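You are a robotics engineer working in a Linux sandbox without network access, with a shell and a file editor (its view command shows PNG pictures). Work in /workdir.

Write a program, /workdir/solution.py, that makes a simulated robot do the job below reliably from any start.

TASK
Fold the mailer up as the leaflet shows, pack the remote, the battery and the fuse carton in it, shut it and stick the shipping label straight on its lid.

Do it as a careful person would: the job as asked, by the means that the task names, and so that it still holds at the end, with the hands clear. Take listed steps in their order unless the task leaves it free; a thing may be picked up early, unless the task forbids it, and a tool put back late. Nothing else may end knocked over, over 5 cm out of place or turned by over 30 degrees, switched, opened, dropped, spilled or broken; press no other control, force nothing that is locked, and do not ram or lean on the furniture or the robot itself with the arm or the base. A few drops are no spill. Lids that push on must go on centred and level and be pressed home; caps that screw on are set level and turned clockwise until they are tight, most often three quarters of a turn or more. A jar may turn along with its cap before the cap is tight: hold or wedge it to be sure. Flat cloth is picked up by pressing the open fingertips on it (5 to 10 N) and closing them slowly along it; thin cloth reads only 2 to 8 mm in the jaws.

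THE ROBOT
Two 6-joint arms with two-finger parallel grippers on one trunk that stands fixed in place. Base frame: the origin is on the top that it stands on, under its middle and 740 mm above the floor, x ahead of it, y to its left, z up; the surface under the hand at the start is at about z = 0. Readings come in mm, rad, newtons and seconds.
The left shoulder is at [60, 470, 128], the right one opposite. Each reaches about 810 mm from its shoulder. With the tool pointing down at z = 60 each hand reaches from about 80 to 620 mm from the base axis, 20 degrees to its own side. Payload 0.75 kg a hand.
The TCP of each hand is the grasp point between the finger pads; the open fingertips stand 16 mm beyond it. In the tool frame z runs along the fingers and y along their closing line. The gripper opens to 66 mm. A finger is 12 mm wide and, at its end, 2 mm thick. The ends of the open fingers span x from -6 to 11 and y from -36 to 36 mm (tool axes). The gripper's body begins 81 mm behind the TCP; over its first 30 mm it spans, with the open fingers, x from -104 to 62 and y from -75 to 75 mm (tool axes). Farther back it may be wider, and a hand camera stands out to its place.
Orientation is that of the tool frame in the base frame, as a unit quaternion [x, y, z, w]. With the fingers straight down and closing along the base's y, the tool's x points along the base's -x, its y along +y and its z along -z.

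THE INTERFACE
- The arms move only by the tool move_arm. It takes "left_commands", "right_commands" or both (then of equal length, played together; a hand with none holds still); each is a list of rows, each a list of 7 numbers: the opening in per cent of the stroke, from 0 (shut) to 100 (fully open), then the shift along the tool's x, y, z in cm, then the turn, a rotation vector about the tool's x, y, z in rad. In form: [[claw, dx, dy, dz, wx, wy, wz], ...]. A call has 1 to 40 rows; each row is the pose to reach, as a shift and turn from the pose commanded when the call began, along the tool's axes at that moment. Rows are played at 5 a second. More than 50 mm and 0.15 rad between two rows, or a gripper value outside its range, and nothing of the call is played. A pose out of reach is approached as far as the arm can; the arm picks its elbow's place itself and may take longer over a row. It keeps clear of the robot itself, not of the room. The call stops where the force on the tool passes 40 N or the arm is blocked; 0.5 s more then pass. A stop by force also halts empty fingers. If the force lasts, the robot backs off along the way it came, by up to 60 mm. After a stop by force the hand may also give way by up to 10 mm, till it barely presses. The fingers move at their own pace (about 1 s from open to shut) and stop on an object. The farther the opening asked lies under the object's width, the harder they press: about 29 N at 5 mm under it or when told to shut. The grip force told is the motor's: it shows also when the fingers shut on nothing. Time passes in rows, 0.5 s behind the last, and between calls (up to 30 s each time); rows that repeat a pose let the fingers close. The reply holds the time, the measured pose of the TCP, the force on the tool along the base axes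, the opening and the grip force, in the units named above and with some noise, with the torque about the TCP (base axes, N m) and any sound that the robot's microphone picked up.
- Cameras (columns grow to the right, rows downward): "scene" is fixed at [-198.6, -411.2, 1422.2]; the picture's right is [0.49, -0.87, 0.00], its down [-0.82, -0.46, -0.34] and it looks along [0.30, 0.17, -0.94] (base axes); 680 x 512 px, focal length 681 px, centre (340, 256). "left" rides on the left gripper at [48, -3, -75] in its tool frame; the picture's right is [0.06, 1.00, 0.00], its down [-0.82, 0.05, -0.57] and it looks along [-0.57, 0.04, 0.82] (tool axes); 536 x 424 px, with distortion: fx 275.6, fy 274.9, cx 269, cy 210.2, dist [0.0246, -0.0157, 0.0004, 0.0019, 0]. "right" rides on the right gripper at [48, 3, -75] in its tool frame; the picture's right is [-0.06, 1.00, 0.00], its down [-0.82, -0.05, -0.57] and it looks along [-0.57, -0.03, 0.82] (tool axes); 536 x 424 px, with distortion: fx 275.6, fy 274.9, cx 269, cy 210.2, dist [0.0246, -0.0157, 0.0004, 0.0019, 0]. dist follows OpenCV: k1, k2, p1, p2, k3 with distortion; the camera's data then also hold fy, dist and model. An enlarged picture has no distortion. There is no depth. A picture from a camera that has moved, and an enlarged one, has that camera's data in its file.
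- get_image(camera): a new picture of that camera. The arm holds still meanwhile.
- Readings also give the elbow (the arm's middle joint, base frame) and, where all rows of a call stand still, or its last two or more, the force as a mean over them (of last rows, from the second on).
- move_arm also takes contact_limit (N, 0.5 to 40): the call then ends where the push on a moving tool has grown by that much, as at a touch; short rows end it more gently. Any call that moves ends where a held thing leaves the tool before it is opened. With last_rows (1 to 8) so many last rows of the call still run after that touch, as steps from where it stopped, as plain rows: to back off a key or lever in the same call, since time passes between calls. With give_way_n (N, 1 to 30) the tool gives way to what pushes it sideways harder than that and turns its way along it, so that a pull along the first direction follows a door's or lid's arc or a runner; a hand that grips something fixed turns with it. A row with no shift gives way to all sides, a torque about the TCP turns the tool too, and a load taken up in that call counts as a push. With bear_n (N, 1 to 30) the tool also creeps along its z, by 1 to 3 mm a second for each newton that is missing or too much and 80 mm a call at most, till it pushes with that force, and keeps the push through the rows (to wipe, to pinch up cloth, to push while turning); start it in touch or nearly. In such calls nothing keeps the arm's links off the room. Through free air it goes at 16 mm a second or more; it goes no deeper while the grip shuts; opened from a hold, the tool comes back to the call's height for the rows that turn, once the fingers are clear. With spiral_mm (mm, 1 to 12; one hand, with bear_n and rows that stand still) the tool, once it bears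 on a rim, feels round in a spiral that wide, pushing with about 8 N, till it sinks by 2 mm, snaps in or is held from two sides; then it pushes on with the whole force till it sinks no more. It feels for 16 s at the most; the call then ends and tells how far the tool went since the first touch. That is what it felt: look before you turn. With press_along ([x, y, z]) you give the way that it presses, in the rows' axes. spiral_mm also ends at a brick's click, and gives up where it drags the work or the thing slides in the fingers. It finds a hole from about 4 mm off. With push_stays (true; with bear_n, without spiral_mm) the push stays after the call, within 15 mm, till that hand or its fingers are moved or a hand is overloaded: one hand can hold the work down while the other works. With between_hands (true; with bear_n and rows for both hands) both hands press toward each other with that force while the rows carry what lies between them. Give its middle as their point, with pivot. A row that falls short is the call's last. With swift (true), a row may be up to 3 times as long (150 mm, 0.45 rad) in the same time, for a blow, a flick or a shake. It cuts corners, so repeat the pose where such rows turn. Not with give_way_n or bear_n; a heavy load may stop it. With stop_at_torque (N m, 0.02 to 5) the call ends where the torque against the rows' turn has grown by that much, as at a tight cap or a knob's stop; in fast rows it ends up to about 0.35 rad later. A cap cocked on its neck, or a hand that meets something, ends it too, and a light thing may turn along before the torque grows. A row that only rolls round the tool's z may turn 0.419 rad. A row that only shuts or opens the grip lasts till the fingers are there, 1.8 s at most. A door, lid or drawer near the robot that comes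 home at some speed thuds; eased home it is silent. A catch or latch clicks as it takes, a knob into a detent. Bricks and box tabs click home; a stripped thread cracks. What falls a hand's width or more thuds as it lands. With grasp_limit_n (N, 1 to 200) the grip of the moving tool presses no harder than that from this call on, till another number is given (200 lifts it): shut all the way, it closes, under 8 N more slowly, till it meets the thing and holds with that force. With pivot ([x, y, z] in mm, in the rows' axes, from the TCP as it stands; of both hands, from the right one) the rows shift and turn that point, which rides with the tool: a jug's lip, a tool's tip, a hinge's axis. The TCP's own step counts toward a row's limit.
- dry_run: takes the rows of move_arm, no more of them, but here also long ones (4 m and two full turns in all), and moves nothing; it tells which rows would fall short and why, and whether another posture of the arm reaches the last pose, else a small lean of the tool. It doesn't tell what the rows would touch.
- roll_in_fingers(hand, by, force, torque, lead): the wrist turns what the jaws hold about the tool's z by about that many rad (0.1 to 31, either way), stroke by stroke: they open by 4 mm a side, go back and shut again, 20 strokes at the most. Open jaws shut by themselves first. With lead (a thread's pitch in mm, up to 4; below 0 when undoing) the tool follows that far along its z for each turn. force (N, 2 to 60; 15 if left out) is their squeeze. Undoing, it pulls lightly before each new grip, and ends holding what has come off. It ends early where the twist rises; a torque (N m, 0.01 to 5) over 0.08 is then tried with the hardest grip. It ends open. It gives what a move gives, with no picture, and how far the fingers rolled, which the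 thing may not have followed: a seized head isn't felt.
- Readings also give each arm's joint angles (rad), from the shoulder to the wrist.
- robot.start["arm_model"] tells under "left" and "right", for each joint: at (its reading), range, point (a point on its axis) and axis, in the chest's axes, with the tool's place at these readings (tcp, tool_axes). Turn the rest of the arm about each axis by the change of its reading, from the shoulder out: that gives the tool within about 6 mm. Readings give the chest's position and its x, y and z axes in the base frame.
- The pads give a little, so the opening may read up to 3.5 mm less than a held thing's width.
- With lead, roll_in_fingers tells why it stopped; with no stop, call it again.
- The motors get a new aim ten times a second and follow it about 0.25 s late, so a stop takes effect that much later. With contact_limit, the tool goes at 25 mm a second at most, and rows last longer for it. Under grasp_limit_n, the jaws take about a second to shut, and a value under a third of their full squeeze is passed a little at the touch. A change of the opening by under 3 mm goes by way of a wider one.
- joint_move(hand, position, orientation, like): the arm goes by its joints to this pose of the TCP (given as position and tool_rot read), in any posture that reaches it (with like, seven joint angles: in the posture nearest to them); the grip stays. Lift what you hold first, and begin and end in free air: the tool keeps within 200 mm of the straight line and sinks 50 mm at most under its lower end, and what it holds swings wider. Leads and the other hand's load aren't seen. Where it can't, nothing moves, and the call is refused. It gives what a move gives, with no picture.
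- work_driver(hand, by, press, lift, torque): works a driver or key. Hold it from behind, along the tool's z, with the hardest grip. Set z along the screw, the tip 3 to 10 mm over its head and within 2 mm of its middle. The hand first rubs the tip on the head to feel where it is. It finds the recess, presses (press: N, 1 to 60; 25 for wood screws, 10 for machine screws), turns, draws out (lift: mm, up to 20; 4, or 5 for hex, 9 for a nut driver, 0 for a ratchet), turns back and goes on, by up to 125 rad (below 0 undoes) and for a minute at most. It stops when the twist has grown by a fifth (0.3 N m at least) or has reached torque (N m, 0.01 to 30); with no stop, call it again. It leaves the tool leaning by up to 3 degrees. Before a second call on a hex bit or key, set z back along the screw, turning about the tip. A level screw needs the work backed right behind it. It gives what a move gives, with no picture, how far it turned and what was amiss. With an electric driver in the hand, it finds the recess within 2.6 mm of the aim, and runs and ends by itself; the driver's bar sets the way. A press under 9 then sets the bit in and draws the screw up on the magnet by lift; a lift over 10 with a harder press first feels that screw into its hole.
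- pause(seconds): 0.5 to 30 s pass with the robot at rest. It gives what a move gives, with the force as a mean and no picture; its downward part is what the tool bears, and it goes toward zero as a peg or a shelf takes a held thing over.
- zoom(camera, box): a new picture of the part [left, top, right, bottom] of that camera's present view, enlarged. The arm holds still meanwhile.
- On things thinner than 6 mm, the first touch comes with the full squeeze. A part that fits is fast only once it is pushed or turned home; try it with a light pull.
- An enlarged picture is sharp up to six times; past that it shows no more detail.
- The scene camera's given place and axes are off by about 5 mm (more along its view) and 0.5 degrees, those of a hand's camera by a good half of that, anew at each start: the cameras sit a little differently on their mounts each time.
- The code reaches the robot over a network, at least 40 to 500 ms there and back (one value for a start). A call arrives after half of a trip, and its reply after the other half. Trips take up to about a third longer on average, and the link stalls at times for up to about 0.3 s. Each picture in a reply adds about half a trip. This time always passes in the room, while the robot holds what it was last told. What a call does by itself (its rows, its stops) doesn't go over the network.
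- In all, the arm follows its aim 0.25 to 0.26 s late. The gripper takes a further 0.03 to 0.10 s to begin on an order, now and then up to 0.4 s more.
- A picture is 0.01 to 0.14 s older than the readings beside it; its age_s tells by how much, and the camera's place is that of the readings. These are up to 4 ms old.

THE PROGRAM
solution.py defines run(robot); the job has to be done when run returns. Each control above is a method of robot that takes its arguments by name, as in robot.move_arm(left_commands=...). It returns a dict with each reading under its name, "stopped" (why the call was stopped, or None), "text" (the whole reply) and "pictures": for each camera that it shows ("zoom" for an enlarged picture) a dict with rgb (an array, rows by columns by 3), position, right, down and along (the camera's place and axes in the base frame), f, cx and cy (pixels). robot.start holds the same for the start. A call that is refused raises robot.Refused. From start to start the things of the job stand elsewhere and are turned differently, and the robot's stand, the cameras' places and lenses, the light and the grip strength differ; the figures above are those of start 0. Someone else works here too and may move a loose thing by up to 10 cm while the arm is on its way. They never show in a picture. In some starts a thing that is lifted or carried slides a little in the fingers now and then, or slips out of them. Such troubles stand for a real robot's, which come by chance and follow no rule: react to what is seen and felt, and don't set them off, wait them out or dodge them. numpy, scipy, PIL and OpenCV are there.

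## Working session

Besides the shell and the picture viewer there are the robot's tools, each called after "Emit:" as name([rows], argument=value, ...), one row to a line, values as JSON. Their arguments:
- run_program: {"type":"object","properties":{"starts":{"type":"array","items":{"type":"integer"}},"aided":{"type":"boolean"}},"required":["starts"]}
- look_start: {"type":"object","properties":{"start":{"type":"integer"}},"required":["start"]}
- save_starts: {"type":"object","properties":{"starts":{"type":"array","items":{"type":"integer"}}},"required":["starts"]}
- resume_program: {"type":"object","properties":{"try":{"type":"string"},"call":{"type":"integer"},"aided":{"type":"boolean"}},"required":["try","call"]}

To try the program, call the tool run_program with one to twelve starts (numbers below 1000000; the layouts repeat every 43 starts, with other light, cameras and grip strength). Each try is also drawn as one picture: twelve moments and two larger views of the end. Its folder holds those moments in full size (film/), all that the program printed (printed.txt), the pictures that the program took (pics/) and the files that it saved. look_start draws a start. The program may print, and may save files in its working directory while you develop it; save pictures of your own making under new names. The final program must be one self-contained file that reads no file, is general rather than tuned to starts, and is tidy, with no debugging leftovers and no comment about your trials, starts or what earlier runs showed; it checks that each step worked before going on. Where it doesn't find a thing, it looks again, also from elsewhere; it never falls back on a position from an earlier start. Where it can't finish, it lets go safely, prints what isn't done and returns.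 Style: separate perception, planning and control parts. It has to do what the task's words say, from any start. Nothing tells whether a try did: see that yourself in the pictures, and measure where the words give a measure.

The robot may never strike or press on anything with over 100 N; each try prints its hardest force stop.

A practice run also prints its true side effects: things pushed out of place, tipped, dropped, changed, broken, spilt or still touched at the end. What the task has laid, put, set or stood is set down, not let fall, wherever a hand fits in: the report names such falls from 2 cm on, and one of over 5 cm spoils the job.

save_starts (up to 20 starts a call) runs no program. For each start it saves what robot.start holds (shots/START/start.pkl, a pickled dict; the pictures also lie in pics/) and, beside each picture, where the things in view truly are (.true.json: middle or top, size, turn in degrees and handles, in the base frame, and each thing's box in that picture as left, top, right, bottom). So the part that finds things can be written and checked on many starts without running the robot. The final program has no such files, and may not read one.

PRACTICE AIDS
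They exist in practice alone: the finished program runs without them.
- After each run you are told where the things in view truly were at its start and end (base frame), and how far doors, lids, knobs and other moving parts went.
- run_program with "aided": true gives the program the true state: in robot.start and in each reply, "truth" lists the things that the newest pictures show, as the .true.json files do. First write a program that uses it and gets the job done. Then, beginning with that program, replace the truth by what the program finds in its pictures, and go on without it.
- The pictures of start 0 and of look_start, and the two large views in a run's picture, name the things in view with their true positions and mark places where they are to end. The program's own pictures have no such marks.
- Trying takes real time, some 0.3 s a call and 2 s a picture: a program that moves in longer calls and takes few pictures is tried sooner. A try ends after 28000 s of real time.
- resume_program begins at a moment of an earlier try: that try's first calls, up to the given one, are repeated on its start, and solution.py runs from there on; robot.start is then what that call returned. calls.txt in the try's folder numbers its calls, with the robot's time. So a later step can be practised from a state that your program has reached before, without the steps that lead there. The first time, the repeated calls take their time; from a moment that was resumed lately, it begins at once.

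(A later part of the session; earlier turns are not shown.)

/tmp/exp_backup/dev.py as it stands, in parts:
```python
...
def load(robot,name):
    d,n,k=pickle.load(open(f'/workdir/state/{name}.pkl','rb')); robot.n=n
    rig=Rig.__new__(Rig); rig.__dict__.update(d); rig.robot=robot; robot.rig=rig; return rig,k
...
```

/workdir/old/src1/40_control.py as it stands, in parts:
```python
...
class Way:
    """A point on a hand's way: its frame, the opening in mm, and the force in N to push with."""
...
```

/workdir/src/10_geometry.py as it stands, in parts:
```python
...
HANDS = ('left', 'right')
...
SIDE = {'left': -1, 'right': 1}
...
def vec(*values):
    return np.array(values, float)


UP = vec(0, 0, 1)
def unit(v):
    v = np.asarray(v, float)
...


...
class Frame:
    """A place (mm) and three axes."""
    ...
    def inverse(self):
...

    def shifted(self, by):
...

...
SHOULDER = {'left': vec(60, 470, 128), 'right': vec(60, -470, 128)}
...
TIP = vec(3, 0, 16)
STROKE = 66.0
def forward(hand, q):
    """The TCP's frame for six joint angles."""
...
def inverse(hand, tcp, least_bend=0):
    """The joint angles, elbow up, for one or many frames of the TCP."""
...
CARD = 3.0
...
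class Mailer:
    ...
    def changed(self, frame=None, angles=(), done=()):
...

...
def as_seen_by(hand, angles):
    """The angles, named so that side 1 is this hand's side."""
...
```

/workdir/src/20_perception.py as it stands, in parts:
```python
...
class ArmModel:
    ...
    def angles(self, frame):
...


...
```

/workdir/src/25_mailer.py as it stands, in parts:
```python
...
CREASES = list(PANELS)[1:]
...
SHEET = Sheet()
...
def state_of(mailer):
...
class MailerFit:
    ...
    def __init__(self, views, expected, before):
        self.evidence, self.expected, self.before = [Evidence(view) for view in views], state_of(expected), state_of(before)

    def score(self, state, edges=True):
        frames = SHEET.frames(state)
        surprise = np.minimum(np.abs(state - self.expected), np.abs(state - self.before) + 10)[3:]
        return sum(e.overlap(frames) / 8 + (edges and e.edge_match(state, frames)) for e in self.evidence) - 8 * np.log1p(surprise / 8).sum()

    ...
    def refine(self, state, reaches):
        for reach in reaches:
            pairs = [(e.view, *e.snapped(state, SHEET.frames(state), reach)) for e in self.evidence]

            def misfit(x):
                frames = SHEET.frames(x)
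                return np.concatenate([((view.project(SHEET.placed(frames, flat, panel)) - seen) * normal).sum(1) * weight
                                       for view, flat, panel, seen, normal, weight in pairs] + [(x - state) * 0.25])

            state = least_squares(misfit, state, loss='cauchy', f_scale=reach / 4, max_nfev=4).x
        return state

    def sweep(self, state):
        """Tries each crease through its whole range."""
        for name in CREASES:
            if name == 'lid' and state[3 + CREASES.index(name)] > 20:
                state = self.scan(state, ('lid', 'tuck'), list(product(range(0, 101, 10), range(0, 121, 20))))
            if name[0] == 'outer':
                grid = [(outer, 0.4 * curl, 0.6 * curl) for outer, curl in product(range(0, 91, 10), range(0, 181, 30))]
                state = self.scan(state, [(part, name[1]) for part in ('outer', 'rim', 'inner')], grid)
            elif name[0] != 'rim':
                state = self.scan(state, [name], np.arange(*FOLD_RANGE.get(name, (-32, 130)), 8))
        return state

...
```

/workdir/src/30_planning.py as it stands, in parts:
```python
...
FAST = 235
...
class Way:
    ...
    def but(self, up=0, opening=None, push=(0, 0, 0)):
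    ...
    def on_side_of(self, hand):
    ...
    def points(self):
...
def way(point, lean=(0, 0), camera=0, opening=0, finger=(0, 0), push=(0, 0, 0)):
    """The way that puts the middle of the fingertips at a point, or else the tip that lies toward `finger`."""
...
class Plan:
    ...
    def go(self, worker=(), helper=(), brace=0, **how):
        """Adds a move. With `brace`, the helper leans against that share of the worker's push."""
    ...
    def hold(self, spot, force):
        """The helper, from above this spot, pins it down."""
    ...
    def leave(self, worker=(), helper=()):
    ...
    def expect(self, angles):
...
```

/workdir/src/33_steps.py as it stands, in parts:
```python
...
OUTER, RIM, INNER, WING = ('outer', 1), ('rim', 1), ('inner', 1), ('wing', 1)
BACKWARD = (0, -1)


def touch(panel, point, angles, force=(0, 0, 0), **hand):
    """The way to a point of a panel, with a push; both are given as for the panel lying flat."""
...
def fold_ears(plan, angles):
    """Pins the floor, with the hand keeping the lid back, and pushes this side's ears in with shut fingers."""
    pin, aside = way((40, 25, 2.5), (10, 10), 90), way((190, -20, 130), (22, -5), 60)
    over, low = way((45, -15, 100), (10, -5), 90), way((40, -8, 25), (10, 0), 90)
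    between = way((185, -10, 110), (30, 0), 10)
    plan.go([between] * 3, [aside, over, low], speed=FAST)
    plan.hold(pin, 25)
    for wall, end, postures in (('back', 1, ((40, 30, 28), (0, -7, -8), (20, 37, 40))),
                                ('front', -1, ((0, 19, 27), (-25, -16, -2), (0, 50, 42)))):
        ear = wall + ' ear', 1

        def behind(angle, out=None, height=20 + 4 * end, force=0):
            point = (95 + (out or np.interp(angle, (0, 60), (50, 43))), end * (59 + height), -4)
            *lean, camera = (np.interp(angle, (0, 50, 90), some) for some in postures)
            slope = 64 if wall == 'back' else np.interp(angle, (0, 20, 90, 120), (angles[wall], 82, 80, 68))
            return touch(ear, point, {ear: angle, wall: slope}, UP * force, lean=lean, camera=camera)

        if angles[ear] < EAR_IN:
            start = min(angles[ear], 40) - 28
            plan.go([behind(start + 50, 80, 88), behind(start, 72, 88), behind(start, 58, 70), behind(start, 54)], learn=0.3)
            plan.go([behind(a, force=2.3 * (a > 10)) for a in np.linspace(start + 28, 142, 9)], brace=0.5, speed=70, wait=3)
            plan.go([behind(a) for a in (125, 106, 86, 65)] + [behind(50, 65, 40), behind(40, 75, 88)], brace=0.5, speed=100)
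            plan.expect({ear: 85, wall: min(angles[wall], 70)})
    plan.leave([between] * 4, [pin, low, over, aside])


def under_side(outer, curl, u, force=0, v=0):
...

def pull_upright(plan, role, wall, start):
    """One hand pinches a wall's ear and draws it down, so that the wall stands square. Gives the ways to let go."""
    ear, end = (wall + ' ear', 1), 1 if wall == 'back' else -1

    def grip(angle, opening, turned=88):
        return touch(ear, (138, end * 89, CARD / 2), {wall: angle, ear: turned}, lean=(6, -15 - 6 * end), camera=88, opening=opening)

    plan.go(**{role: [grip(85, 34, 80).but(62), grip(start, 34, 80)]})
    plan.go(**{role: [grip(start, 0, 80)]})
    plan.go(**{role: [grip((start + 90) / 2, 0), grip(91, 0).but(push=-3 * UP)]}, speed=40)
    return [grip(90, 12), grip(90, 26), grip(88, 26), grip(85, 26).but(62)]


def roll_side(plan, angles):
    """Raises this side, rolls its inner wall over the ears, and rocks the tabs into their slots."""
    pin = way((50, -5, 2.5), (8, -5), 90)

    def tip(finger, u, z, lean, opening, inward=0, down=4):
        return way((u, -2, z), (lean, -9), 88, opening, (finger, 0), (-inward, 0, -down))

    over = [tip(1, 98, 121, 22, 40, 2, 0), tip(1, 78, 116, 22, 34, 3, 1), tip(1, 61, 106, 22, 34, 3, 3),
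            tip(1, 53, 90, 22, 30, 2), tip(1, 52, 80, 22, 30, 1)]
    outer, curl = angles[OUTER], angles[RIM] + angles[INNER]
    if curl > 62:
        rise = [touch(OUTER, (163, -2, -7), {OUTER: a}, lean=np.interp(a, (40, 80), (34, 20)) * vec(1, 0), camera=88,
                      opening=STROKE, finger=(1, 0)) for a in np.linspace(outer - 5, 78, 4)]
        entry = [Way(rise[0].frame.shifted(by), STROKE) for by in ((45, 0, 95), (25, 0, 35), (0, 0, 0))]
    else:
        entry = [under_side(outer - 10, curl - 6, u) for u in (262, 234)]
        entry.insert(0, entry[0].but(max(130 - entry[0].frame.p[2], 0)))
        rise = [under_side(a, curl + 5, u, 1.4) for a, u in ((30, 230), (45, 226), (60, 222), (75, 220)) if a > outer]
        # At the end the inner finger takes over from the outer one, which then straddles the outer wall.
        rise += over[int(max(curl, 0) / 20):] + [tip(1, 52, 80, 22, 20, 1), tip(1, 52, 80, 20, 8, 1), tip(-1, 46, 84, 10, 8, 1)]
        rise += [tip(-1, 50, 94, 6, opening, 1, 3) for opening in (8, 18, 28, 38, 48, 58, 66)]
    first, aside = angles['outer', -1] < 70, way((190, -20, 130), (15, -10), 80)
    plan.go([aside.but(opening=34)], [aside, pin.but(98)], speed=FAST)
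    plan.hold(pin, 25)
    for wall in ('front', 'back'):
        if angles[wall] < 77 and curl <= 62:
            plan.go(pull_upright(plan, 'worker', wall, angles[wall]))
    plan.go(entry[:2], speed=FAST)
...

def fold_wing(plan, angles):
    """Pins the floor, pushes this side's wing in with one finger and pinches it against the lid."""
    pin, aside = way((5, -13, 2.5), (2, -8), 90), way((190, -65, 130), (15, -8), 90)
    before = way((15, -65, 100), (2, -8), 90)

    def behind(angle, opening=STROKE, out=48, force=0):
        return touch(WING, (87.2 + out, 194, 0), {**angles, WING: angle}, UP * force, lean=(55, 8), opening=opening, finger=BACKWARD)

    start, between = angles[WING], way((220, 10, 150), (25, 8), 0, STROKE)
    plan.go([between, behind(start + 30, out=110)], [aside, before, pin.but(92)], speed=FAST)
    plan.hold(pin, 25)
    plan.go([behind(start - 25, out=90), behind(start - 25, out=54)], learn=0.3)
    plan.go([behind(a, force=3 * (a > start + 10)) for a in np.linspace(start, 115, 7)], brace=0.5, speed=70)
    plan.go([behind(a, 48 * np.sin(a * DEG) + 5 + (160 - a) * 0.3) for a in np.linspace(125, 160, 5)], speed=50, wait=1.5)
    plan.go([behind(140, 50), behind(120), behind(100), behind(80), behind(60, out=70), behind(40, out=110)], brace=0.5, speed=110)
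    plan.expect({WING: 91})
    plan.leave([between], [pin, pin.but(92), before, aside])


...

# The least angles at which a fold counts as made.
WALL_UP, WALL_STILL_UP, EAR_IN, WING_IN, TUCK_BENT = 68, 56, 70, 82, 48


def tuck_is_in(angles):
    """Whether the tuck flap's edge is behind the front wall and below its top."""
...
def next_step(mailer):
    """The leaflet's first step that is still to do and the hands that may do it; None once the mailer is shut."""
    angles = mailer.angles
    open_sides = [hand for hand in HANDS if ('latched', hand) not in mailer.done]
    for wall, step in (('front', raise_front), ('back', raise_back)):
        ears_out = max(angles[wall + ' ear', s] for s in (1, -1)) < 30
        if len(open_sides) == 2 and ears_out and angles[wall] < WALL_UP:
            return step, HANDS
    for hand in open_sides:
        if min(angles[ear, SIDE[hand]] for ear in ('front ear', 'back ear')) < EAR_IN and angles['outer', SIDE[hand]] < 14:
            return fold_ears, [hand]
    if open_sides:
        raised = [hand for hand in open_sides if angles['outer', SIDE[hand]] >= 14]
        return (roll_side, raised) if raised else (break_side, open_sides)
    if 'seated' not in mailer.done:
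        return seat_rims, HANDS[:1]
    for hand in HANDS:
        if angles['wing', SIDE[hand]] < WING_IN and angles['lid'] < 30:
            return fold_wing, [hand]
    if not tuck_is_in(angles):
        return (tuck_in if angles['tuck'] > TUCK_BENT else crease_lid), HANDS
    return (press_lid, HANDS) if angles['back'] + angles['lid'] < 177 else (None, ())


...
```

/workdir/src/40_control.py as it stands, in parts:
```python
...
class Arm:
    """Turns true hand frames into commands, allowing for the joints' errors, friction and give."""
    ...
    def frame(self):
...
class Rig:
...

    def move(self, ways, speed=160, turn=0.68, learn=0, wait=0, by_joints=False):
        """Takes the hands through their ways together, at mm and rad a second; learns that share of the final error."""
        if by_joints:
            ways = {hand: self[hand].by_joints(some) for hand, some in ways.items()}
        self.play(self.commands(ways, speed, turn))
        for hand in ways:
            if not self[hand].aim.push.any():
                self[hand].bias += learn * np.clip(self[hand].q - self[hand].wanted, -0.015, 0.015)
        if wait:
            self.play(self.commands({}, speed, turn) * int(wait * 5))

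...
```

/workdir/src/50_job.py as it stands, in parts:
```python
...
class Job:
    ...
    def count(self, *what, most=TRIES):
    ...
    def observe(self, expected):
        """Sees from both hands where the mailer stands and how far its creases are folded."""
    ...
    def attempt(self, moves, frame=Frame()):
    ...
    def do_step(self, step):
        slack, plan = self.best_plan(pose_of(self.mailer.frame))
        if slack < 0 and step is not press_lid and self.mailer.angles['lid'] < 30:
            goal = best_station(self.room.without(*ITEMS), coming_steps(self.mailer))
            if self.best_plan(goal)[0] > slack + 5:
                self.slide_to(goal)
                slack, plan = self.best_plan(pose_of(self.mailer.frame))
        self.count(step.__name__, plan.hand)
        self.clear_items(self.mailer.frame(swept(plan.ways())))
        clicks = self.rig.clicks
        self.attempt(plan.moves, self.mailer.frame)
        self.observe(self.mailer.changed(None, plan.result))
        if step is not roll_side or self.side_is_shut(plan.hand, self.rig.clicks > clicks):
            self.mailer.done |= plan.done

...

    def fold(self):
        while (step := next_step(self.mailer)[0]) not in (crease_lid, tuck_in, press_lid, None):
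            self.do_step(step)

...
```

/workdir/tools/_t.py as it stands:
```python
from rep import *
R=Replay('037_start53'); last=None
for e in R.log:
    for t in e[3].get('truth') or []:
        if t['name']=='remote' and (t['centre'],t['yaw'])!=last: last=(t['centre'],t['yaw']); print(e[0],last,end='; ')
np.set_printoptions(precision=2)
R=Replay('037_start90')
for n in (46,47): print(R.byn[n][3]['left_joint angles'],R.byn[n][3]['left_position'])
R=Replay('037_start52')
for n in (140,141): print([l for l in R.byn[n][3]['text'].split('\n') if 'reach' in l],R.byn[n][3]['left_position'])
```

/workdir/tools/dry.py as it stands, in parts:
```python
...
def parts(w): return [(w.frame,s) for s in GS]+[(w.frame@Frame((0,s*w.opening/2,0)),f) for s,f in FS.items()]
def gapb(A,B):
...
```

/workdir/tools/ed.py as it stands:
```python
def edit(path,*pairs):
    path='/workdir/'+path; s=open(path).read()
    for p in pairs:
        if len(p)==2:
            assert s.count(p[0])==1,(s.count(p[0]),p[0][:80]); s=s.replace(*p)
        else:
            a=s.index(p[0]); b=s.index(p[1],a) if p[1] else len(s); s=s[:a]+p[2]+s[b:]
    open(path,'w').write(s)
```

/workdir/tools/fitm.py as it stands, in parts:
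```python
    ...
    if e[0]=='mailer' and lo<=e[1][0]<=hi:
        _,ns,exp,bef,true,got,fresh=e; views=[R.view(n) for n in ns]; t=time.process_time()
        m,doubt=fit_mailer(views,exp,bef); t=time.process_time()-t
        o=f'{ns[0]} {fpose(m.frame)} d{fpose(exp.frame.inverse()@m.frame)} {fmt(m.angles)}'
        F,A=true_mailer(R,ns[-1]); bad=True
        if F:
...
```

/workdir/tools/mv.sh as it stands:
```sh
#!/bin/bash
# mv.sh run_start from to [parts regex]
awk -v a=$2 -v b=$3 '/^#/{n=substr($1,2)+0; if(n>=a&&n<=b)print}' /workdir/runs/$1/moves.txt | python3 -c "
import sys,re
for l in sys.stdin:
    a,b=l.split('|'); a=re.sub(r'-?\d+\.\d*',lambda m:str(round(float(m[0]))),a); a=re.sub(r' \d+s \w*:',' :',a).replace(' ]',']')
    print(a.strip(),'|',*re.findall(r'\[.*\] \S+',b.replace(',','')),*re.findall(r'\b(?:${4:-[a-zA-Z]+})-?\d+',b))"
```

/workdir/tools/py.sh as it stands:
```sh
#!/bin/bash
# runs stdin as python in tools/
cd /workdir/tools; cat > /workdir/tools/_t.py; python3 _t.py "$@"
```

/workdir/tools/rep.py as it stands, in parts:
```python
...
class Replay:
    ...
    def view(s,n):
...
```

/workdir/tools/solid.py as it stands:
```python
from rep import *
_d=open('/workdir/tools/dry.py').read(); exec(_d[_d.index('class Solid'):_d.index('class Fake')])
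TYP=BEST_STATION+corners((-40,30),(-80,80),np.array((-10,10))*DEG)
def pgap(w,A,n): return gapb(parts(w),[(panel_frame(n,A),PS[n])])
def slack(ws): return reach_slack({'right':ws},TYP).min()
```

```bash
cd /workdir; tools/py.sh <<'E'
from solid import *
A={'front':85,'back':83,**{(n,s):a for n,a in(('front ear',85),('back ear',85)) for s in(1,-1)},('outer',-1):90,('rim',-1):80,('inner',-1):100}
res=[]
for wv,wl in((-2,-9),(10,-5),(14,-3)):
    W=way((95,wv,30),(4,wl),88,10).on_side_of('left'); PW=parts(W)
    print(wv,wl,'worker lid gap',round(min(pgap(W,A,n) for n in('lid','tuck',('wing',-1),'back'))))
    for v0,lu,lv,cam in product((-44,),range(10,66,9),range(-45,20,9),range(-180,180,30)):
        if np.hypot(lu,lv)>66: continue
        w=way((-93,v0,75),(lu,lv),cam); s=slack([w])
        if s<0: continue
        g=gapb(parts(w),PW)
        if g<6: continue
        m=min(pgap(w,A,n) for n in('lid','back','tuck'))
        res.append((round(min(g,m,s)),round(g),round(m),round(s),wv,v0,lu,lv,cam,round(w.points()[:,2].min())))
for wv in(-2,10,14):
    for r in sorted([r for r in res if r[4]==wv],reverse=True)[:10]: print(r)
E
```

```text
-2 -9 worker lid gap 23
10 -5 worker lid gap 9
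14 -3 worker lid gap 3
(9, 9, 76, 24, 10, -44, 46, -45, -30, 55)
(11, 11, 76, 24, 14, -44, 46, -45, -30, 55)
(8, 8, 80, 25, 14, -44, 46, -45, 90, 42)
(8, 8, 73, 25, 14, -44, 46, -45, 120, 26)
(7, 7, 78, 24, 14, -44, 46, -45, -150, 44)
(6, 6, 74, 24, 14, -44, 46, -45, 0, 57)
(1, 6, 70, 1, 14, -44, 46, -36, -30, 67)
```

```bash
cd /workdir; tools/mv.sh 037_start55 178 200 'F|B|oL|rL|iL|beL|feL' | cut -c1-200; sed -n 34,37p runs/037_start55/out.txt | cut -c1-250
```

```text
#178 :1212 l[-189 -21 132] e[1 -1 2] F[2 3 1] w33 r[50 -3 101] e[0 2 0] F[8 -3 -1] w0 | [257 94 2] -83 F85 B77 rL45 iL63
#179 :1213 r[50 -5 15] e[0 0 1] F[-2 0 3] w0 | [257 94 2] -83 F85 B77 oL50 rL45 iL63
#180 :1213 r[51 -6 3] e[1 -1 1] F[-6 3 24] w0 | [257 94 2] -83 F85 B77 oL50 rL45 iL63
#181 :1217 l[-149 0 93] e[0 1 0] F[0 1 4] w66 | [257 94 2] -83 F85 B77 oL50 rL45 iL63 beL80 feL84
#182 :1218 l[-90 0 76] e[-1 1 1] F[-5 -2 -2] w66 r[51 -6 3] e[1 -1 1] F[-5 2 23] w0 | [257 94 2] -83 F84 B76 oL73 rL45 iL63 beL84 feL87
#183 :1219 l[-79 -1 66] e[-2 1 -3] F[-5 -2 0] w56 r[51 -6 3] e[1 -1 1] F[-5 1 22] w0 | [257 94 2] -83 F84 B75 oL86 rL45 iL62 beL88 feL89
#184 :1220 r[69 -7 85] e[-1 1 -5] F[0 1 -2] w0 | [260 85 2] -82 F84 B75 oL77 rL45 iL62 beL85 feL87
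#185 :1184 r[102 -21 38] e[0 0 1] F[-1 1 4] w34 | [260 84 2] -82 F84 B75 oL77 rL45 iL62 beL85 feL87
#186 :1185 r[102 -22 38] e[0 0 1] F[-1 2 7] w2 | [260 86 2] -83 F83 B75 oL78 rL45 iL63 beL86 feL87
#187 :1186 r[97 -15 34] e[1 1 3] F[7 -4 6] w3 | [261 91 4] -83 F90 oL81 rL45 iL63 beL87 feL89
#188 :1223 r[96 -19 93] e[-1 0 -4] F[-1 0 -3] w26 | [263 85 2] -82 F85 B75 oL77 rL45 iL62 beL85 feL88
#189 :1184 r[104 24 39] e[1 0 0] F[-2 0 2] w34 | [263 85 2] -82 F85 B75 oL76 rL45 iL62 beL85 feL87
#190 :1185 r[104 24 38] e[2 1 -1] F[-1 -1 5] w3 | [263 85 2] -82 F85 B75 oL76 rL45 iL62 beL85 feL87
#191 :1186 r[98 23 37] e[2 8 7] F[0 4 13] w3 | [264 84 2] -83 F85 B75 oL76 rL44 iL63 beL85 feL87
#192 :1225 l[-67 -1 61] e[14 1 20] F[-3 -5 22] w44 | [264 84 2] -83 F85 B76 oL91 rL4 iL107 beL106 feL100
#193 :1226 l[-67 -1 61] e[0 0 0] F[-4 -1 2] w47 | [264 84 2] -83 F85 B76 oL90 rL19 iL93 beL104 feL90
#194 :1694 l[-65 -2 171] e[2 -1 1] F[0 1 -3] w59 r[100 24 165] e[0 1 -4] F[0 -1 -3] w15 | [261 66 2] -78 F85 B73 rL30 iL63 beL81 feL84
#195 :1740 l[-228 13 251] e[2 -2 1] F[3 3 2] w66 r[232 16 245] e[2 1 -4] F[-6 6 2] w66 | [261 66 2] -78 F85 B73 rL30 iL63
#198 :1694 l[-253 34 252] e[2 -3 1] F[2 2 1] w66 r[206 -4 244] e[2 0 -1] F[-1 1 3] w66 | [261 66 2] -78 F85 B73 rL30 iL63
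  by left slack 10
   >> 193 ['stopped in row 3 (left hand): the force on the tool passed its limit at 42 N (the readings are from after the stop); the commanded pose is now the mea']
  #197 449s (261,63,-77.9) d(29,1,5.5) B73 feR78 oL50 rL24 iL72 beL82 feL88
@197 roll_side
```

```bash
cd /workdir; cat tools/rep.py | head -40; ls runs | tail -24 | tr '\n' ' '; tools/py.sh <<'E'
from rep import *
import glob
K=Arm.STIFFNESS
def ratio(h,q,d):
    here=forward(h,q)(TIP); J=np.array([forward(h,q+e)(TIP)-here for e in np.eye(6)*1e-4])/1e-4; C=J.T@(J/K[:,None]); return C[2]@d/C[2,2]
for run in sorted(glob.glob('/workdir/runs/03[67]_*')):
    log=pickle.load(open(run+'/log.pkl','rb'))[0]; ns={int(l.split()[0][1:]) for l in open(run+'/moves.txt') if l.startswith('#') and ' slide ' in l}
    prev=None; o=[]
    for n,name,k,r in log:
        if name!='move_arm': continue
        if prev and n in ns:
            for h in HANDS:
                a,b=(Frame(x[h+'_position'],Rotation.from_quat(x[h+'_tool_rot']).as_matrix()) for x in(prev,r))
                if a(TIP)[2]<35 and b(TIP)[2]<18 and np.linalg.norm((b(TIP)-a(TIP))[:2])>2:
                    d=unit((b(TIP)-a(TIP))*(1,1,0)); x=ratio(h,inverse(h,a),d)
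                    if x>.3 or r['stopped']: o.append(f"{n}{h[0]} r{np.linalg.norm((a(TIP)-SHOULDER[h])[:2]):.0f} x{x:.2f} d{np.linalg.norm((b(TIP)-a(TIP))[:2]):.0f} F{r[h+'_force'][2]:.0f}"+'!'*bool(r['stopped']))
        prev=r
    print(run[-11:],'; '.join(o))
E
```

```text
"""offline replay helpers"""
import sys,os,pickle,glob,json,time,types,numpy as np
from PIL import Image
sol=types.ModuleType('sol'); sys.modules['sol']=sol
exec(compile(''.join(open(f).read() for f in sorted(glob.glob('/workdir/src/*.py'))),'/workdir/solution.py','exec'),sol.__dict__)
globals().update({k:v for k,v in sol.__dict__.items() if not k.startswith('__')})
np.set_printoptions(precision=1,suppress=True,linewidth=200)
def short(n): return n[0].upper() if isinstance(n, str) else ''.join(w[0] for w in n[0].split()) + ('R' if n[1] > 0 else 'L')
def fmt(A, lim=2.5): return ' '.join(f'{short(n)}{a:.0f}' for n, a in A.items() if abs(a) > lim)
def fpose(F): return f'({F.p[0]:.0f},{F.p[1]:.0f},{F.yaw / DEG:.1f})' if F else 'NONE'
class Replay:
    class Refused(Exception): pass
    def __init__(s,d):
        s.d=d if '/' in d else '/workdir/runs/'+d; s.log,s.data,s.G=pickle.load(open(s.d+'/log.pkl','rb')); s.i=0; s.byn={e[0]:e for e in s.log}
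        s.files={}
        for c in('left','right','zoom'):
            ns=[e[0] for e in s.log[1:] if c in e[3]['pictures']]; fs=sorted(glob.glob(f'{s.d}/pics/*_{c}.png'),key=lambda f:int(os.path.basename(f).split('_')[0]))
            s.files.update({(n,c):f for n,f in zip(ns[::-1],fs[::-1])})
        s.views={e[1]:e for e in s.data if e[0]=='view'}
    @property
    def start(s): return s.reply(0)
    def reply(s,n):
        r=dict(s.byn[n][3]); r['pictures']={c:{**p,'rgb':np.array(Image.open(s.files.get((n,c),f'{s.d}/pics/000_{c}.png')).convert('RGB'))} for c,p in r['pictures'].items()}; return r
    def next(s,name):
        s.i+=1; assert s.log[s.i][1]==name,(s.i,name,s.log[s.i][1]); return s.reply(s.log[s.i][0])
    def move_arm(s,**k): return s.next('move_arm')
    def get_image(s,**k): return s.next('get_image')
    def zoom(s,**k): return s.next('zoom')
    def truth(s,n): return {t['name']:t for e in s.log if e[0]<=n for t in e[3].get('truth') or []}
    def view(s,n):
        _,_,hand,frame,q,mount,width,_=s.views[n]; v=View(s.reply(n)['pictures'][hand],frame); v.hand,v.q,v.n,v.grip=hand,q,n,frame@mount.inverse()
        for f in both_fingers(FINGER,width): v.hide(v.grip(f))
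        return v
    def err(s,name,F,n):
        t=s.truth(n)['shipping label' if name=='label' else name]
        if F is None: return None
        D=(s.G@on_table(*t['centre'][:2],t['yaw']*DEG)).inverse()@F
        return on_table(*D.p[:2],D.yaw if name=='label' else wrap(2*D.yaw)/2)
def save(name,tiles,cols,scale=1):
    tiles=[np.clip(t,0,255).astype('u1') for t in tiles]; tiles+=[0*tiles[0]]*(-len(tiles)%cols)
032_start39 032_start5 032_start7 033_start0 033_start13 033_start15 033_start2 033_start22 033_start39 033_start5 033_start7 034_start39 034_start56 034_start58 034_start65 035_start0 036_start46 036_start47 036_start49 036_start51 037_start52 037_start53 037_start55 037_start90 036_start46 48l r334 x0.83 d18 F0; 48r r318 x0.35 d14 F-0; 49l r353 x-0.50 d19 F2!; 49r r324 x0.72 d61 F4!; 59l r337 x0.75 d15 F0; 59r r354 x0.50 d13 F1; 60r r363 x0.71 d131 F12
036_start47 
036_start49 34l r383 x0.70 d15 F-0; 34r r317 x0.54 d17 F1; 35r r328 x0.87 d180 F6
036_start51 47l r317 x0.84 d10 F2; 47r r346 x0.53 d15 F-1; 48r r356 x0.69 d181 F7
037_start52 48l r284 x0.78 d14 F-1; 49r r501 x0.41 d41 F10
037_start53 
037_start55 35l r336 x0.33 d19 F12
037_start90 47l r232 x1.14 d5 F-0!; 47r r397 x0.48 d10 F5!; 70l r229 x1.12 d8 F-1!; 70r r395 x0.58 d8 F4!; 80l r232 x1.12 d7 F-1!; 80r r396 x0.53 d11 F5!; 90l r231 x1.13 d10 F0!; 90r r398 x0.55 d11 F2!; 100l r231 x1.14 d8 F-1!; 100r r397 x0.49 d15 F3!; 110l r232 x1.13 d14 F-1; 110r r400 x0.51 d14 F2; 111l r247 x1.17 d43 F7
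```

```bash
cd /workdir
tools/py.sh <<'E'
from ed import edit
edit('src/33_steps.py',
('def pull_upright','def fold_wing','''def pull_upright(plan, role, wall, start):
    """One hand pinches a wall's ear and draws it down, so that the wall stands square. Gives the ways to let go."""
    ear, end = (wall + ' ear', 1), 1 if wall == 'back' else -1

    def grip(angle, opening, turned=87):
        return touch(ear, (138, end * 89, CARD / 2), {wall: angle, ear: turned},
                     lean=(1, -15 + end * (83 - angle)), camera=90 + end * (90 - turned), opening=opening)

    plan.go(**{role: [grip(max(start, 80), 34, 82).but(62), grip(start, 34, 82)]})
    plan.go(**{role: [grip(start, 0, 82)]})
    plan.go(**{role: [grip((start + 90) / 2, 0), grip(90.5, 0).but(push=-3 * UP)]}, speed=40)
    return [grip(90, 12), grip(90, 26), grip(88, 26), grip(85, 26).but(62)]


def astride(finger, u, z, lean, opening, inward=0, down=4):
    """A way with the fingers closing across a side wall, given by the outer tip (1), the inner (-1) or their middle."""
    return way((u, -2, z), (lean, -9), 88, opening, (finger, 0), (-inward, 0, -down))


OFF_SIDE = way((190, -20, 130), (15, -10), 80)


def raise_side(plan, angles):
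    """Pins the floor, raises this side and bends its inner wall over the ears, to end astride the outer wall."""
    pin, outer, curl = way((50, -5, 2.5), (8, -5), 90), angles[OUTER], angles[RIM] + angles[INNER]
    if curl > 62:
        rise = [touch(OUTER, (163, -2, -7), {OUTER: a}, lean=np.interp(a, (40, 80), (34, 20)) * vec(1, 0), camera=88,
                      opening=STROKE, finger=(1, 0)) for a in np.linspace(outer - 5, 78, 4)]
        entry = [Way(rise[0].frame.shifted(by), STROKE) for by in ((45, 0, 95), (25, 0, 35), (0, 0, 0))]
    else:
        entry = [under_side(outer - 10, curl - 6, u) for u in (262, 234)]
        entry.insert(0, entry[0].but(max(130 - entry[0].frame.p[2], 0)))
        rise = [under_side(a, curl + 5, u, 1.4) for a, u in ((30, 230), (45, 226), (60, 222), (75, 220)) if a > outer]
        rise += [astride(1, *spot) for spot in ((98, 121, 22, 40, 2, 0), (78, 116, 22, 34, 3, 1), (61, 106, 22, 34, 3, 3),
                                                (53, 90, 22, 30, 2), (52, 80, 22, 30, 1))[int(max(curl, 0) / 20):]]
        # The inner finger takes over from the outer one.
        rise += [astride(1, 52, 80, 22, 20, 1), astride(1, 52, 80, 20, 8, 1), astride(-1, 46, 84, 10, 8, 1)]
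        rise += [astride(-1, 50, 94, 6, opening, 1, 3) for opening in (8, 18, 28, 38, 48, 58, 66)]
    plan.go([OFF_SIDE.but(opening=34)], [OFF_SIDE, pin.but(98)], speed=FAST)
    plan.hold(pin, 25)
    for wall in ('front', 'back'):
        if angles[wall] < 77 and curl <= 62:
            plan.go(pull_upright(plan, 'worker', wall, angles[wall]))
    plan.go(entry[:2], speed=FAST)
    plan.go(entry[2:] + rise, brace=0.5, speed=85)
    plan.go([astride(-1, 52, 80, 20, 66), astride(-1, 50, 78, 19, 56)], brace=0.5, speed=60)
    plan.go(helper=[pin, pin.but(6), way((70, -8, 90), (8, -8), 90)] + [OFF_SIDE] * int(angles['outer', -1] > SIDE_UP))


def latch_side(plan):
    """Pinches the double wall and rocks it, bearing down, till the tabs click in; then presses the rim home."""
    plan.go([astride(0, 95, 27, 4, 0)])
    plan.go([astride(0, 95, 27, 4, 0, down=force) for force in (14, 24)])
    plan.go([astride(0, 95, 27, -12, 0, down=24)], turn=0.3, till_clicks=2)
    for z in (25, 23, 21):
        plan.go([astride(0, 95, z, lean, 0, down=24) for lean in (7, -12)], turn=0.4, till_clicks=2)
    plan.go([astride(0, 95, 25, -5, 18, down=0)])
    plan.go([astride(0, 95, z, 2, 30, down=0) for z in (25, 92)])
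    rim = way((93, -18, 74), (11, -6))
    plan.go([rim.but(14)], learn=0.3)
    plan.go([rim.but(1), rim.but(push=-UP * 15), rim.but(push=-UP * 27)], speed=40, wait=0.4)
    plan.go([rim.but(1), rim.but(30)])


def roll_side(plan, angles):
    """Rolls this side over the ears and latches it. The ears fit under the rim only while their walls stand square."""
    way_out = []
    if angles[OUTER] > SIDE_UP:
        plan.go([OFF_SIDE.but(opening=44)] + [astride(0, 88, z, 4, 44, down=0) for z in (100, 27)], learn=0.3)
    else:
        raise_side(plan, angles)
        if angles['outer', -1] <= SIDE_UP:
            plan.go(helper=pull_upright(plan, 'helper', 'front', np.clip(angles['front'], 78, 85)))
            way_out = pull_upright(plan, 'helper', 'back', 78) + [OFF_SIDE]
        plan.go([astride(-1, *spot) for spot in ((50, 70, 18, 52), (52, 62, 13, 48), (54, 54, 8, 45), (57, 46, 4, 42), (59, 36, 2, 40))], speed=50)
    plan.go([astride(-1, *spot) for spot in ((65, 29, 2, 34), (73, 26, 2, 26), (81, 26, 3, 18), (88, 27, 4, 12))], speed=50)
    latch_side(plan)
    plan.expect({**LATCHED, 'front': 86, 'back': 85})
    plan.done.add(('latched', plan.hand))
    plan.leave(helper=way_out)


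'''),
("BACKWARD = (0, -1)\n","""LATCHED = {OUTER: 90, RIM: 87, INNER: 93, ('front ear', 1): 90, ('back ear', 1): 90}
# The least angles at which a fold counts as made.
WALL_UP, WALL_STILL_UP, EAR_IN, SIDE_UP, WING_IN, TUCK_BENT = 68, 56, 70, 78, 82, 48
BACKWARD = (0, -1)
"""),
("""# The least angles at which a fold counts as made.
WALL_UP, WALL_STILL_UP, EAR_IN, WING_IN, TUCK_BENT = 68, 56, 70, 82, 48


""",""),
("""    if 'seated' not in mailer.done:
        return seat_rims, HANDS[:1]
""",""),
("""    for hand in open_sides:
        if min(angles[ear, SIDE[hand]] for ear in ('front ear', 'back ear')) < EAR_IN and angles['outer', SIDE[hand]] < 14:
""","""    for hand in open_sides:
        least = EAR_IN - 12 * (('ears', hand) in mailer.done)
        if min(angles[ear, SIDE[hand]] for ear in ('front ear', 'back ear')) < least and angles['outer', SIDE[hand]] < 14:
"""),
("    plan.leave([between] * 4,","    plan.done.add(('ears', plan.hand))\n    plan.leave([between] * 4,"))
edit('src/40_control.py',
('wait=0, by_joints=False):','wait=0, by_joints=False, till_clicks=np.inf):'),
("        if by_joints:\n","        if self.clicks >= till_clicks:\n            return\n        if by_joints:\n"))
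edit('src/25_mailer.py',
("state_of(expected), state_of(before)\n","""state_of(expected), state_of(before)
        fast = [name for hand in HANDS if ('latched', hand) in expected.done for name in as_seen_by(hand, LATCHED)]
        self.loose = [name for name in CREASES if name not in fast]
        self.free = np.array([True] * 3 + [name in self.loose for name in CREASES])
        self.before = np.where(self.free, self.before, self.expected)
"""),
("""            def misfit(x):
                frames = SHEET.frames(x)
""","""            def misfit(change):
                frames = SHEET.frames(state + change @ moves)
"""),
("[(x - state) * 0.25])","[change * 0.25])"),
("            state = least_squares(misfit, state, loss='cauchy', f_scale=reach / 4, max_nfev=4).x\n",
 "            state = state + least_squares(misfit, np.zeros(len(moves)), x_scale=100, loss='cauchy', f_scale=reach / 4, max_nfev=4).x @ moves\n"),
("        for reach in reaches:\n","        moves = np.eye(len(state))[self.free]\n        for reach in reaches:\n"),
("        for name in CREASES:\n            if name == 'lid'","        for name in self.loose:\n            if name == 'lid'"))
edit('src/50_job.py',
("        clicks = self.rig.clicks\n","    def fold(self)",'''        self.rig.clicks = 0
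        self.attempt(plan.moves, self.mailer.frame)
        unheard = step is roll_side and self.rig.clicks < 2
        self.observe(self.mailer.changed(None, plan.result, () if unheard else plan.done))
        if unheard and self.mailer.angles['outer', SIDE[plan.hand]] > SIDE_UP and was_up:
            self.mailer = self.mailer.changed(None, plan.result, plan.done)

'''),
("        self.count(step.__name__, plan.hand)\n","        self.count(step.__name__, plan.hand)\n        was_up = self.mailer.angles['outer', SIDE[plan.hand]] > SIDE_UP\n"))
edit('tools/fitm.py',("views=[R.view(n) for n in ns];","""views=[R.view(n) for n in ns]
        for h in HANDS:
            if ('latched',h) in exp.done: exp=exp.changed(None,{**as_seen_by(h,LATCHED),'front':86,'back':85})
       """))
E
python3 tools/fitm.py 037_start52 180 270
```

```text
188 (270,32,-96.6) d(-2,-0,0.4) F89 B83 T-7 rR5 iR-6 beR78 feR82 oL90 rL87 iL93 beL90 feL90 wL12 | ERR -0.6 -0.1 0.0  [3.8s 0.003]
200 (270,33,-95.6) d(-2,-1,1.1) F90 B83 T-7 oR26 rR9 iR-7 beR79 feR83 oL90 rL87 iL93 beL90 feL90 wL11 | ERR 0.4 -0.4 0.1  [4.2s 0.006]
217 (274,32,-96.8) d(1,5,-1.2) F89 B84 T-7 oR88 rR66 iR121 beR80 feR102 oL90 rL87 iL93 beL90 feL90 wL12 | ERR -0.3 -0.1 -0.2 beR-10 [7.3s 0.004]
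224 (275,31,-96.7) d(0,0,0.1) F89 B84 T-6 oR90 rR87 iR93 beR90 feR90 oL90 rL87 iL93 beL90 feL90 wL12 | ERR 0.3 0.4 -0.1  [1.2s 0.004]
235 (274,31,-96.7) d(0,-1,-0.1) F89 B88 T-6 oR90 rR87 iR93 beR90 feR90 oL90 rL87 iL93 beL90 feL90 wL94 | ERR 0.4 -0.3 -0.1  [2.4s 0.003]
246 (253,33,-98.8) d(2,-14,-2.2) F104 B78 L19 oR90 rR87 iR93 beR90 feR90 oL90 rL87 iL93 beL90 feL90 wL90 | ERR 0.9 -19.6 -0.6 B-13 L11 T4 wR-15 [8.4s 0.073]
248 (252,33,-98.9) d(0,-0,0.7) F114 B78 L19 oR90 rR87 iR93 beR90 feR90 oL90 rL87 iL93 beL90 feL90 wL90 | ERR 0.7 -20.3 -0.8 B-13 L11 T5 wR-15 [8.7s 0.077]
250 (263,31,-99.7) d(-0,11,-1.1) F97 B90 L4 oR90 rR87 iR93 beR90 feR90 wR-7 oL90 rL87 iL93 beL90 feL90 wL86 | ERR 0.7 -9.7 -1.5 L-4 T7 wR-21 wL-4 [1.8s 0.034]
261 (259,31,-101.5) d(1,7,-2.4) F88 B91 L12 T-6 oR90 rR87 iR93 beR90 feR90 wR13 oL90 rL87 iL93 beL90 feL90 wL90 | ERR 0.3 -0.2 0.1  [2.1s 0.004]
263 (259,31,-101.5) d(-0,20,0.1) F87 B91 L12 T-6 oR90 rR87 iR93 beR90 feR90 wR13 oL90 rL87 iL93 beL90 feL90 wL91 | ERR 0.3 0.0 0.1  [2.3s 0.004]
265 (259,31,-101.5) d(-1,20,-0.1) F87 B91 L12 T-6 oR90 rR87 iR93 beR90 feR90 wR13 oL90 rL87 iL93 beL90 feL90 wL91 | ERR 0.4 -0.0 0.1  [2.0s 0.004]
```

```bash
cd /workdir; sed -n '/@225/,$p' runs/037_start52/out.txt | cut -c1-200;  tools/mv.sh 037_start52 226 262 'F|B|L|T|w[LR]' | cut -c1-200
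```

```text
@225 fold_wing
  by left slack 20
  #236 540s (267,33,-96.6) d(-1,-8,0.0) F97 rR93 beR86 wR-2 rL88 beL89 feL99 wL96 ERR(-1,-8,0.0) B-5 rR12
@236 fold_wing
  by right slack 32
  #247 570s (252,33,-99.6) d(2,-15,-3.0) F113 L11 T5 rR77 iR109 beR82 feR98 wR-4 rL74 iL114 beL80 wL87 ERR(1,-20,-1.4) B-9 T10 iR14 beR-8 wR-18 doubt0.09
  #249 570s (252,33,-98.6) d(0,-0,1.0) F112 B79 L17 T-1 rR83 iR103 beR79 feR97 wR-2 rL85 iL102 beL78 feL95 wL90 ERR(1,-20,-0.4) B-12 L9 beR-11 wR-16 doubt0.08
  #251 570s (252,33,-99.1) d(-1,0,-0.5) F114 B78 L18 T1 rR72 iR115 beR79 feR97 wR-2 rL72 iL115 beL75 wL89 ERR(0,-20,-0.9) B-13 L10 T6 rR-13 iR20 beR-11 wR-16 doubt0.08
@251 fold_wing
  by right slack 28
  #262 660s (239,35,-101.6) d(1,-13,-2.4) B75 L27 T-5 rR62 iR109 wR13 rL65 iL106 beL96 ERR(1,-20,0.0) B-16 L15 rR-32 iR24 beR-12 rL-15 doubt0.06
  #264 660s (238,34,-101.4) d(1,-1,0.2) B75 L27 T-4 beR85 wR13 rL69 iL118 beL84 ERR(1,-20,0.2) B-16 L15 rR-24 iR30 beR-5 rL-12 doubt0.06
  #266 660s (239,35,-101.6) d(-1,0,-0.2) B75 L27 T-5 rR62 iR110 wR12 rL63 iL109 ERR(0,-20,-0.0) B-16 L16 rR-32 iR25 beR-11 rL-17 doubt0.06
@266 fold_wing
  by right slack 27
END 703s real 1471s F87 B91 L12 T-6 oR90 rR94 iR85 beR90 feR90 wR13 oL90 rL80 iL99 beL90 feL90 wL91
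#226 :1257 l[-168 34 139] e[1 0 0] F[1 -1 2] w66 r[5 -14 94] e[0 -1 0] F[7 -1 -2] w0 | [275 34 2] -96 F88 B84 wL11
#227 :1258 r[6 -12 14] e[1 1 -1] F[-1 0 2] w0 | [275 34 2] -96 F88 B84 wL11
#228 :1258 r[6 -12 3] e[1 1 1] F[-4 0 25] w0 | [275 34 2] -96 F88 B84 wL11
#229 :1259 l[-138 116 136] e[-1 -3 6] F[-1 -4 -1] w66 | [275 34 2] -96 F88 B84 wL11
#230 :1260 l[-66 63 137] e[1 2 1] F[-4 -7 1] w66 r[6 -12 3] e[1 1 1] F[-4 2 24] w0 | [275 34 2] -96 F88 B89 L-3 wL126
#232 :1261 l[-41 67 136] e[0 1 -1] F[-1 -3 -2] w22 | [275 34 2] -96 F88 B89 L-4 T-5 wL170
#233 :1262 l[-170 37 138] e[0 1 0] F[2 5 -2] w66 r[6 -12 3] e[1 1 1] F[-3 2 24] w0 | [275 34 2] -96 F88 B89 wL94
#234 :1264 l[-229 16 250] e[1 1 0] F[-2 -2 -3] w66 r[227 13 252] e[-3 -2 2] F[3 -3 -3] w66 | [275 34 2] -96 B89 T-5 wL94
#237 :1257 r[182 55 138] e[-1 2 3] F[0 1 2] w66 l[-4 -12 94] e[2 1 -1] F[-6 -3 -1] w0 | [275 34 2] -96 F88 B89 wL94
#238 :1258 l[-6 -11 13] e[-1 2 -1] F[0 0 2] w0 | [275 34 2] -96 F88 B89
#239 :1258 l[-6 -11 3] e[-1 2 0] F[3 3 24] w0 | [275 34 2] -96 F88 B89
#240 :1259 r[131 133 136] e[-2 4 6] F[4 -4 1] w66 | [275 34 2] -96 F88 B89
#241 :1260 r[70 74 141] e[4 14 6] F[12 1 3] w65 l[-6 -13 2] e[-1 0 0] F[-3 0 22] w0 | [273 34 2] -98 F88 B91 L19 wR14
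#243 :1261 r[43 68 138] e[1 4 2] F[1 1 0] w21 | [273 34 2] -98 F88 L13 B91 T-5 wR14
#244 :1262 r[171 36 138] e[0 2 2] F[-4 4 -2] w66 l[-5 -14 3] e[0 -1 0] F[1 1 23] w0 | [272 33 2] -98 F88 B91 L8 wR14
#245 :1264 r[228 13 251] e[-2 -2 1] F[4 -1 -2] w66 l[-228 15 250] e[2 0 0] F[-3 -4 -4] w66 | [273 33 2] -98 B91 L8 T-5 wR14 wL91
#252 :1257 r[183 51 128] e[0 1 2] F[0 1 3] w66 l[-3 -13 95] e[2 0 1] F[-7 -2 -2] w0 | [273 33 2] -98 F88 L8 B91 wR14 wL91
#253 :1258 l[-4 -11 15] e[1 2 0] F[1 1 4] w0 | [267 34 2] -98 F87 L8 B91 wR14
#254 :1258 l[-6 -12 2] e[-1 1 0] F[5 2 23] w0 | [263 34 2] -98 F87 B91 L8 wR14
#255 :1259 r[131 128 137] e[-2 3 3] F[4 -3 1] w66 | [263 34 2] -98 F87 B91 L8 wR14
#256 :1260 r[74 77 132] e[8 22 6] F[27 4 8] w65 l[-10 -11 3] e[-5 2 0] F[-8 2 27] w0 | [266 40 2] -96 F87 L27 B91 wR29
#258 :1261 r[42 64 133] e[0 4 2] F[-1 3 1] w21 | [266 40 2] -95 F87 L24 B91 T-6 wR14
#259 :1262 r[171 31 123] e[1 1 0] F[-5 4 -2] w66 l[-5 -15 3] e[0 -2 0] F[2 0 22] w0 | [259 33 2] -101 F87 B91 L11 wR13
#260 :1264 r[229 13 249] e[-1 -2 -1] F[4 0 -2] w66 l[-227 15 250] e[3 0 0] F[-2 -4 -4] w66 | [259 33 2] -101 B91 L12 T-6 wR13 wL91
```

```bash
cd /workdir; grep -n "def wing" -A22 exp/b3.py | cut -c1-220; ls runs | grep -E "02[789]"; grep -n -i -E "wing|^w" runs/028_start65/printed.txt runs/028_start65/out.txt 2>/dev/null | cut -c1-260 | head -30
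```

```text
5:def wing(b,h,top=160):
6-    rig=b.rig; o=OTHER[h]; s=SIDE[h]; a0=b.angles['wing',s]
7-    def A(a,op=66,r=48,T=0):
8-        p,f=on(('wing',1),(87.2+r,194,0),{('wing',1):a,'back':b.angles['back'],'lid':b.angles['lid']},(0,0,T)); return b.way(h,p,(55,8),0,op,(0,-1),f)
9-    rig.move({o:[b.way(o,(190,-60,110),(15,-8),90,0),b.way(o,(100,-75,100),(8,-8),90,0),b.way(o,(5,-60,100),(2,-8),90,0),b.way(o,(5,-15,95),(2,-8),90,0)],h:[b.way(h,(220,10,130),(25,10),0,66),A(30,66,110)]})
10-    hold(b,o,5,-13,(2,-8),90,z=60)
11-    b.mv(h,[A(a0-25,66,90),A(a0-25,66,54)],learn=.3); b.angles['wing',s]=top
12-    work(b,h,[A(x,66,48,3*(x>a0+10)) for x in np.linspace(a0,115,7)],speed=70); b.sh('wing',h); rig.look(h)
13-    b.mv(h,[A(x,48*cs(x)[1]+5+(top-x)*.3) for x in np.linspace(125,top,5)],speed=50); b.sh('wing',h); wait(rig,2)
14-    b.mv(h,[A(140,50),A(120),A(100),A(80),A(60,66,70),A(40,66,110)],speed=100); b.angles['wing',s]=90
15-    unhold(rig,o,90); rig.move({o:[b.way(o,(5,-70,100),(2,-8),90,0),b.way(o,(200,-70,110),(15,-8),90,0)],h:b.way(h,(220,0,130),(22,5),0,66)}); track(b,{('wing',s):90,'lid':0}); b.sh('rest')
16-def thing(b,name):
17-    if DRY: t={'remote':(536,276,75),'battery':(314,396,-126),'fuse carton':(160,280,-49)}[name]
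18-    else:
19-        b.rig.robot.get_image(camera='scene'); t=[(*t['centre'][:2],t['yaw']) for t in b.rig.robot.truth if t['name']==name]
20-        t=t[0] if t else {'remote':(536,276,75),'battery':(314,396,-126),'fuse carton':(160,280,-49)}[name]
21-    T0=on_table(288,51,-89*DEG); return T0@b.off@T0.inverse()@on_table(t[0],t[1],t[2]*DEG)
22-def margin(b,h,f):
23-    q=b.rig[h].model.angles(f); return min((q-JOINT_LOW).min(),(JOINT_HIGH-q).min())
24-def pack(b,h,name,w,u):
25-    rig=b.rig; X=thing(b,name); tilt=-np.sign(u)*16
26-    grip=Frame((0,0,6),hand_axes((0,-10),90)); X=max((X,X@on_table(0,0,np.pi)),key=lambda X:min(margin(b,h,X@grip),.3)-.01*abs(rig[h].model.angles(X@grip)[5]))
27-    G=X@grip; put=b.M@Frame((u,4,3.5+abs(cs(tilt)[1])*w/2),rot_y(tilt*DEG))@grip
027_start65
028_start65
029_start65
runs/028_start65/printed.txt:4:#186 wing: r[ 66.  70.5 140.4] e[-0.3 1.2 1.1] F[ 6 -4 0] w66 | M[276, 24, 2] -94 t0 bw=84 fw=87 lbe=90 lfe=90 liw=91 low=90 l=-5 riw=95 rlw=118
runs/028_start65/printed.txt:5:#188 wing: r[ 42.5 74.1 137.1] e[0.5 1.1 0.2] F[ 7 -5 1] w20 | M[276, 24, 2] -94 t0 bw=84 fw=87 lbe=90 lfe=90 liw=91 low=90 l=-7 riw=95 rlw=160
runs/028_start65/printed.txt:7:#199 wing: l[-65.3 64.4 138.6] e[0.9 0.1 1.7] F[-5 -6 0] w66 | M[276, 23, 2] -94 t0 bw=86 fw=87 llw=120 l=-6 rbe=90 rfe=90 riw=95 row=90 rwt=84
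runs/028_start65/printed.txt:8:#201 wing: l[-42.  67.9 136.9] e[-0. -0.5 0.5] F[-4 -6 0] w21 | M[276, 23, 2] -94 t0 bw=86 fw=87 llw=160 l=-7 rbe=90 rfe=90 riw=95 row=90 rwt=84
runs/028_start65/printed.txt:10:SAVED wings65 at call 207
```

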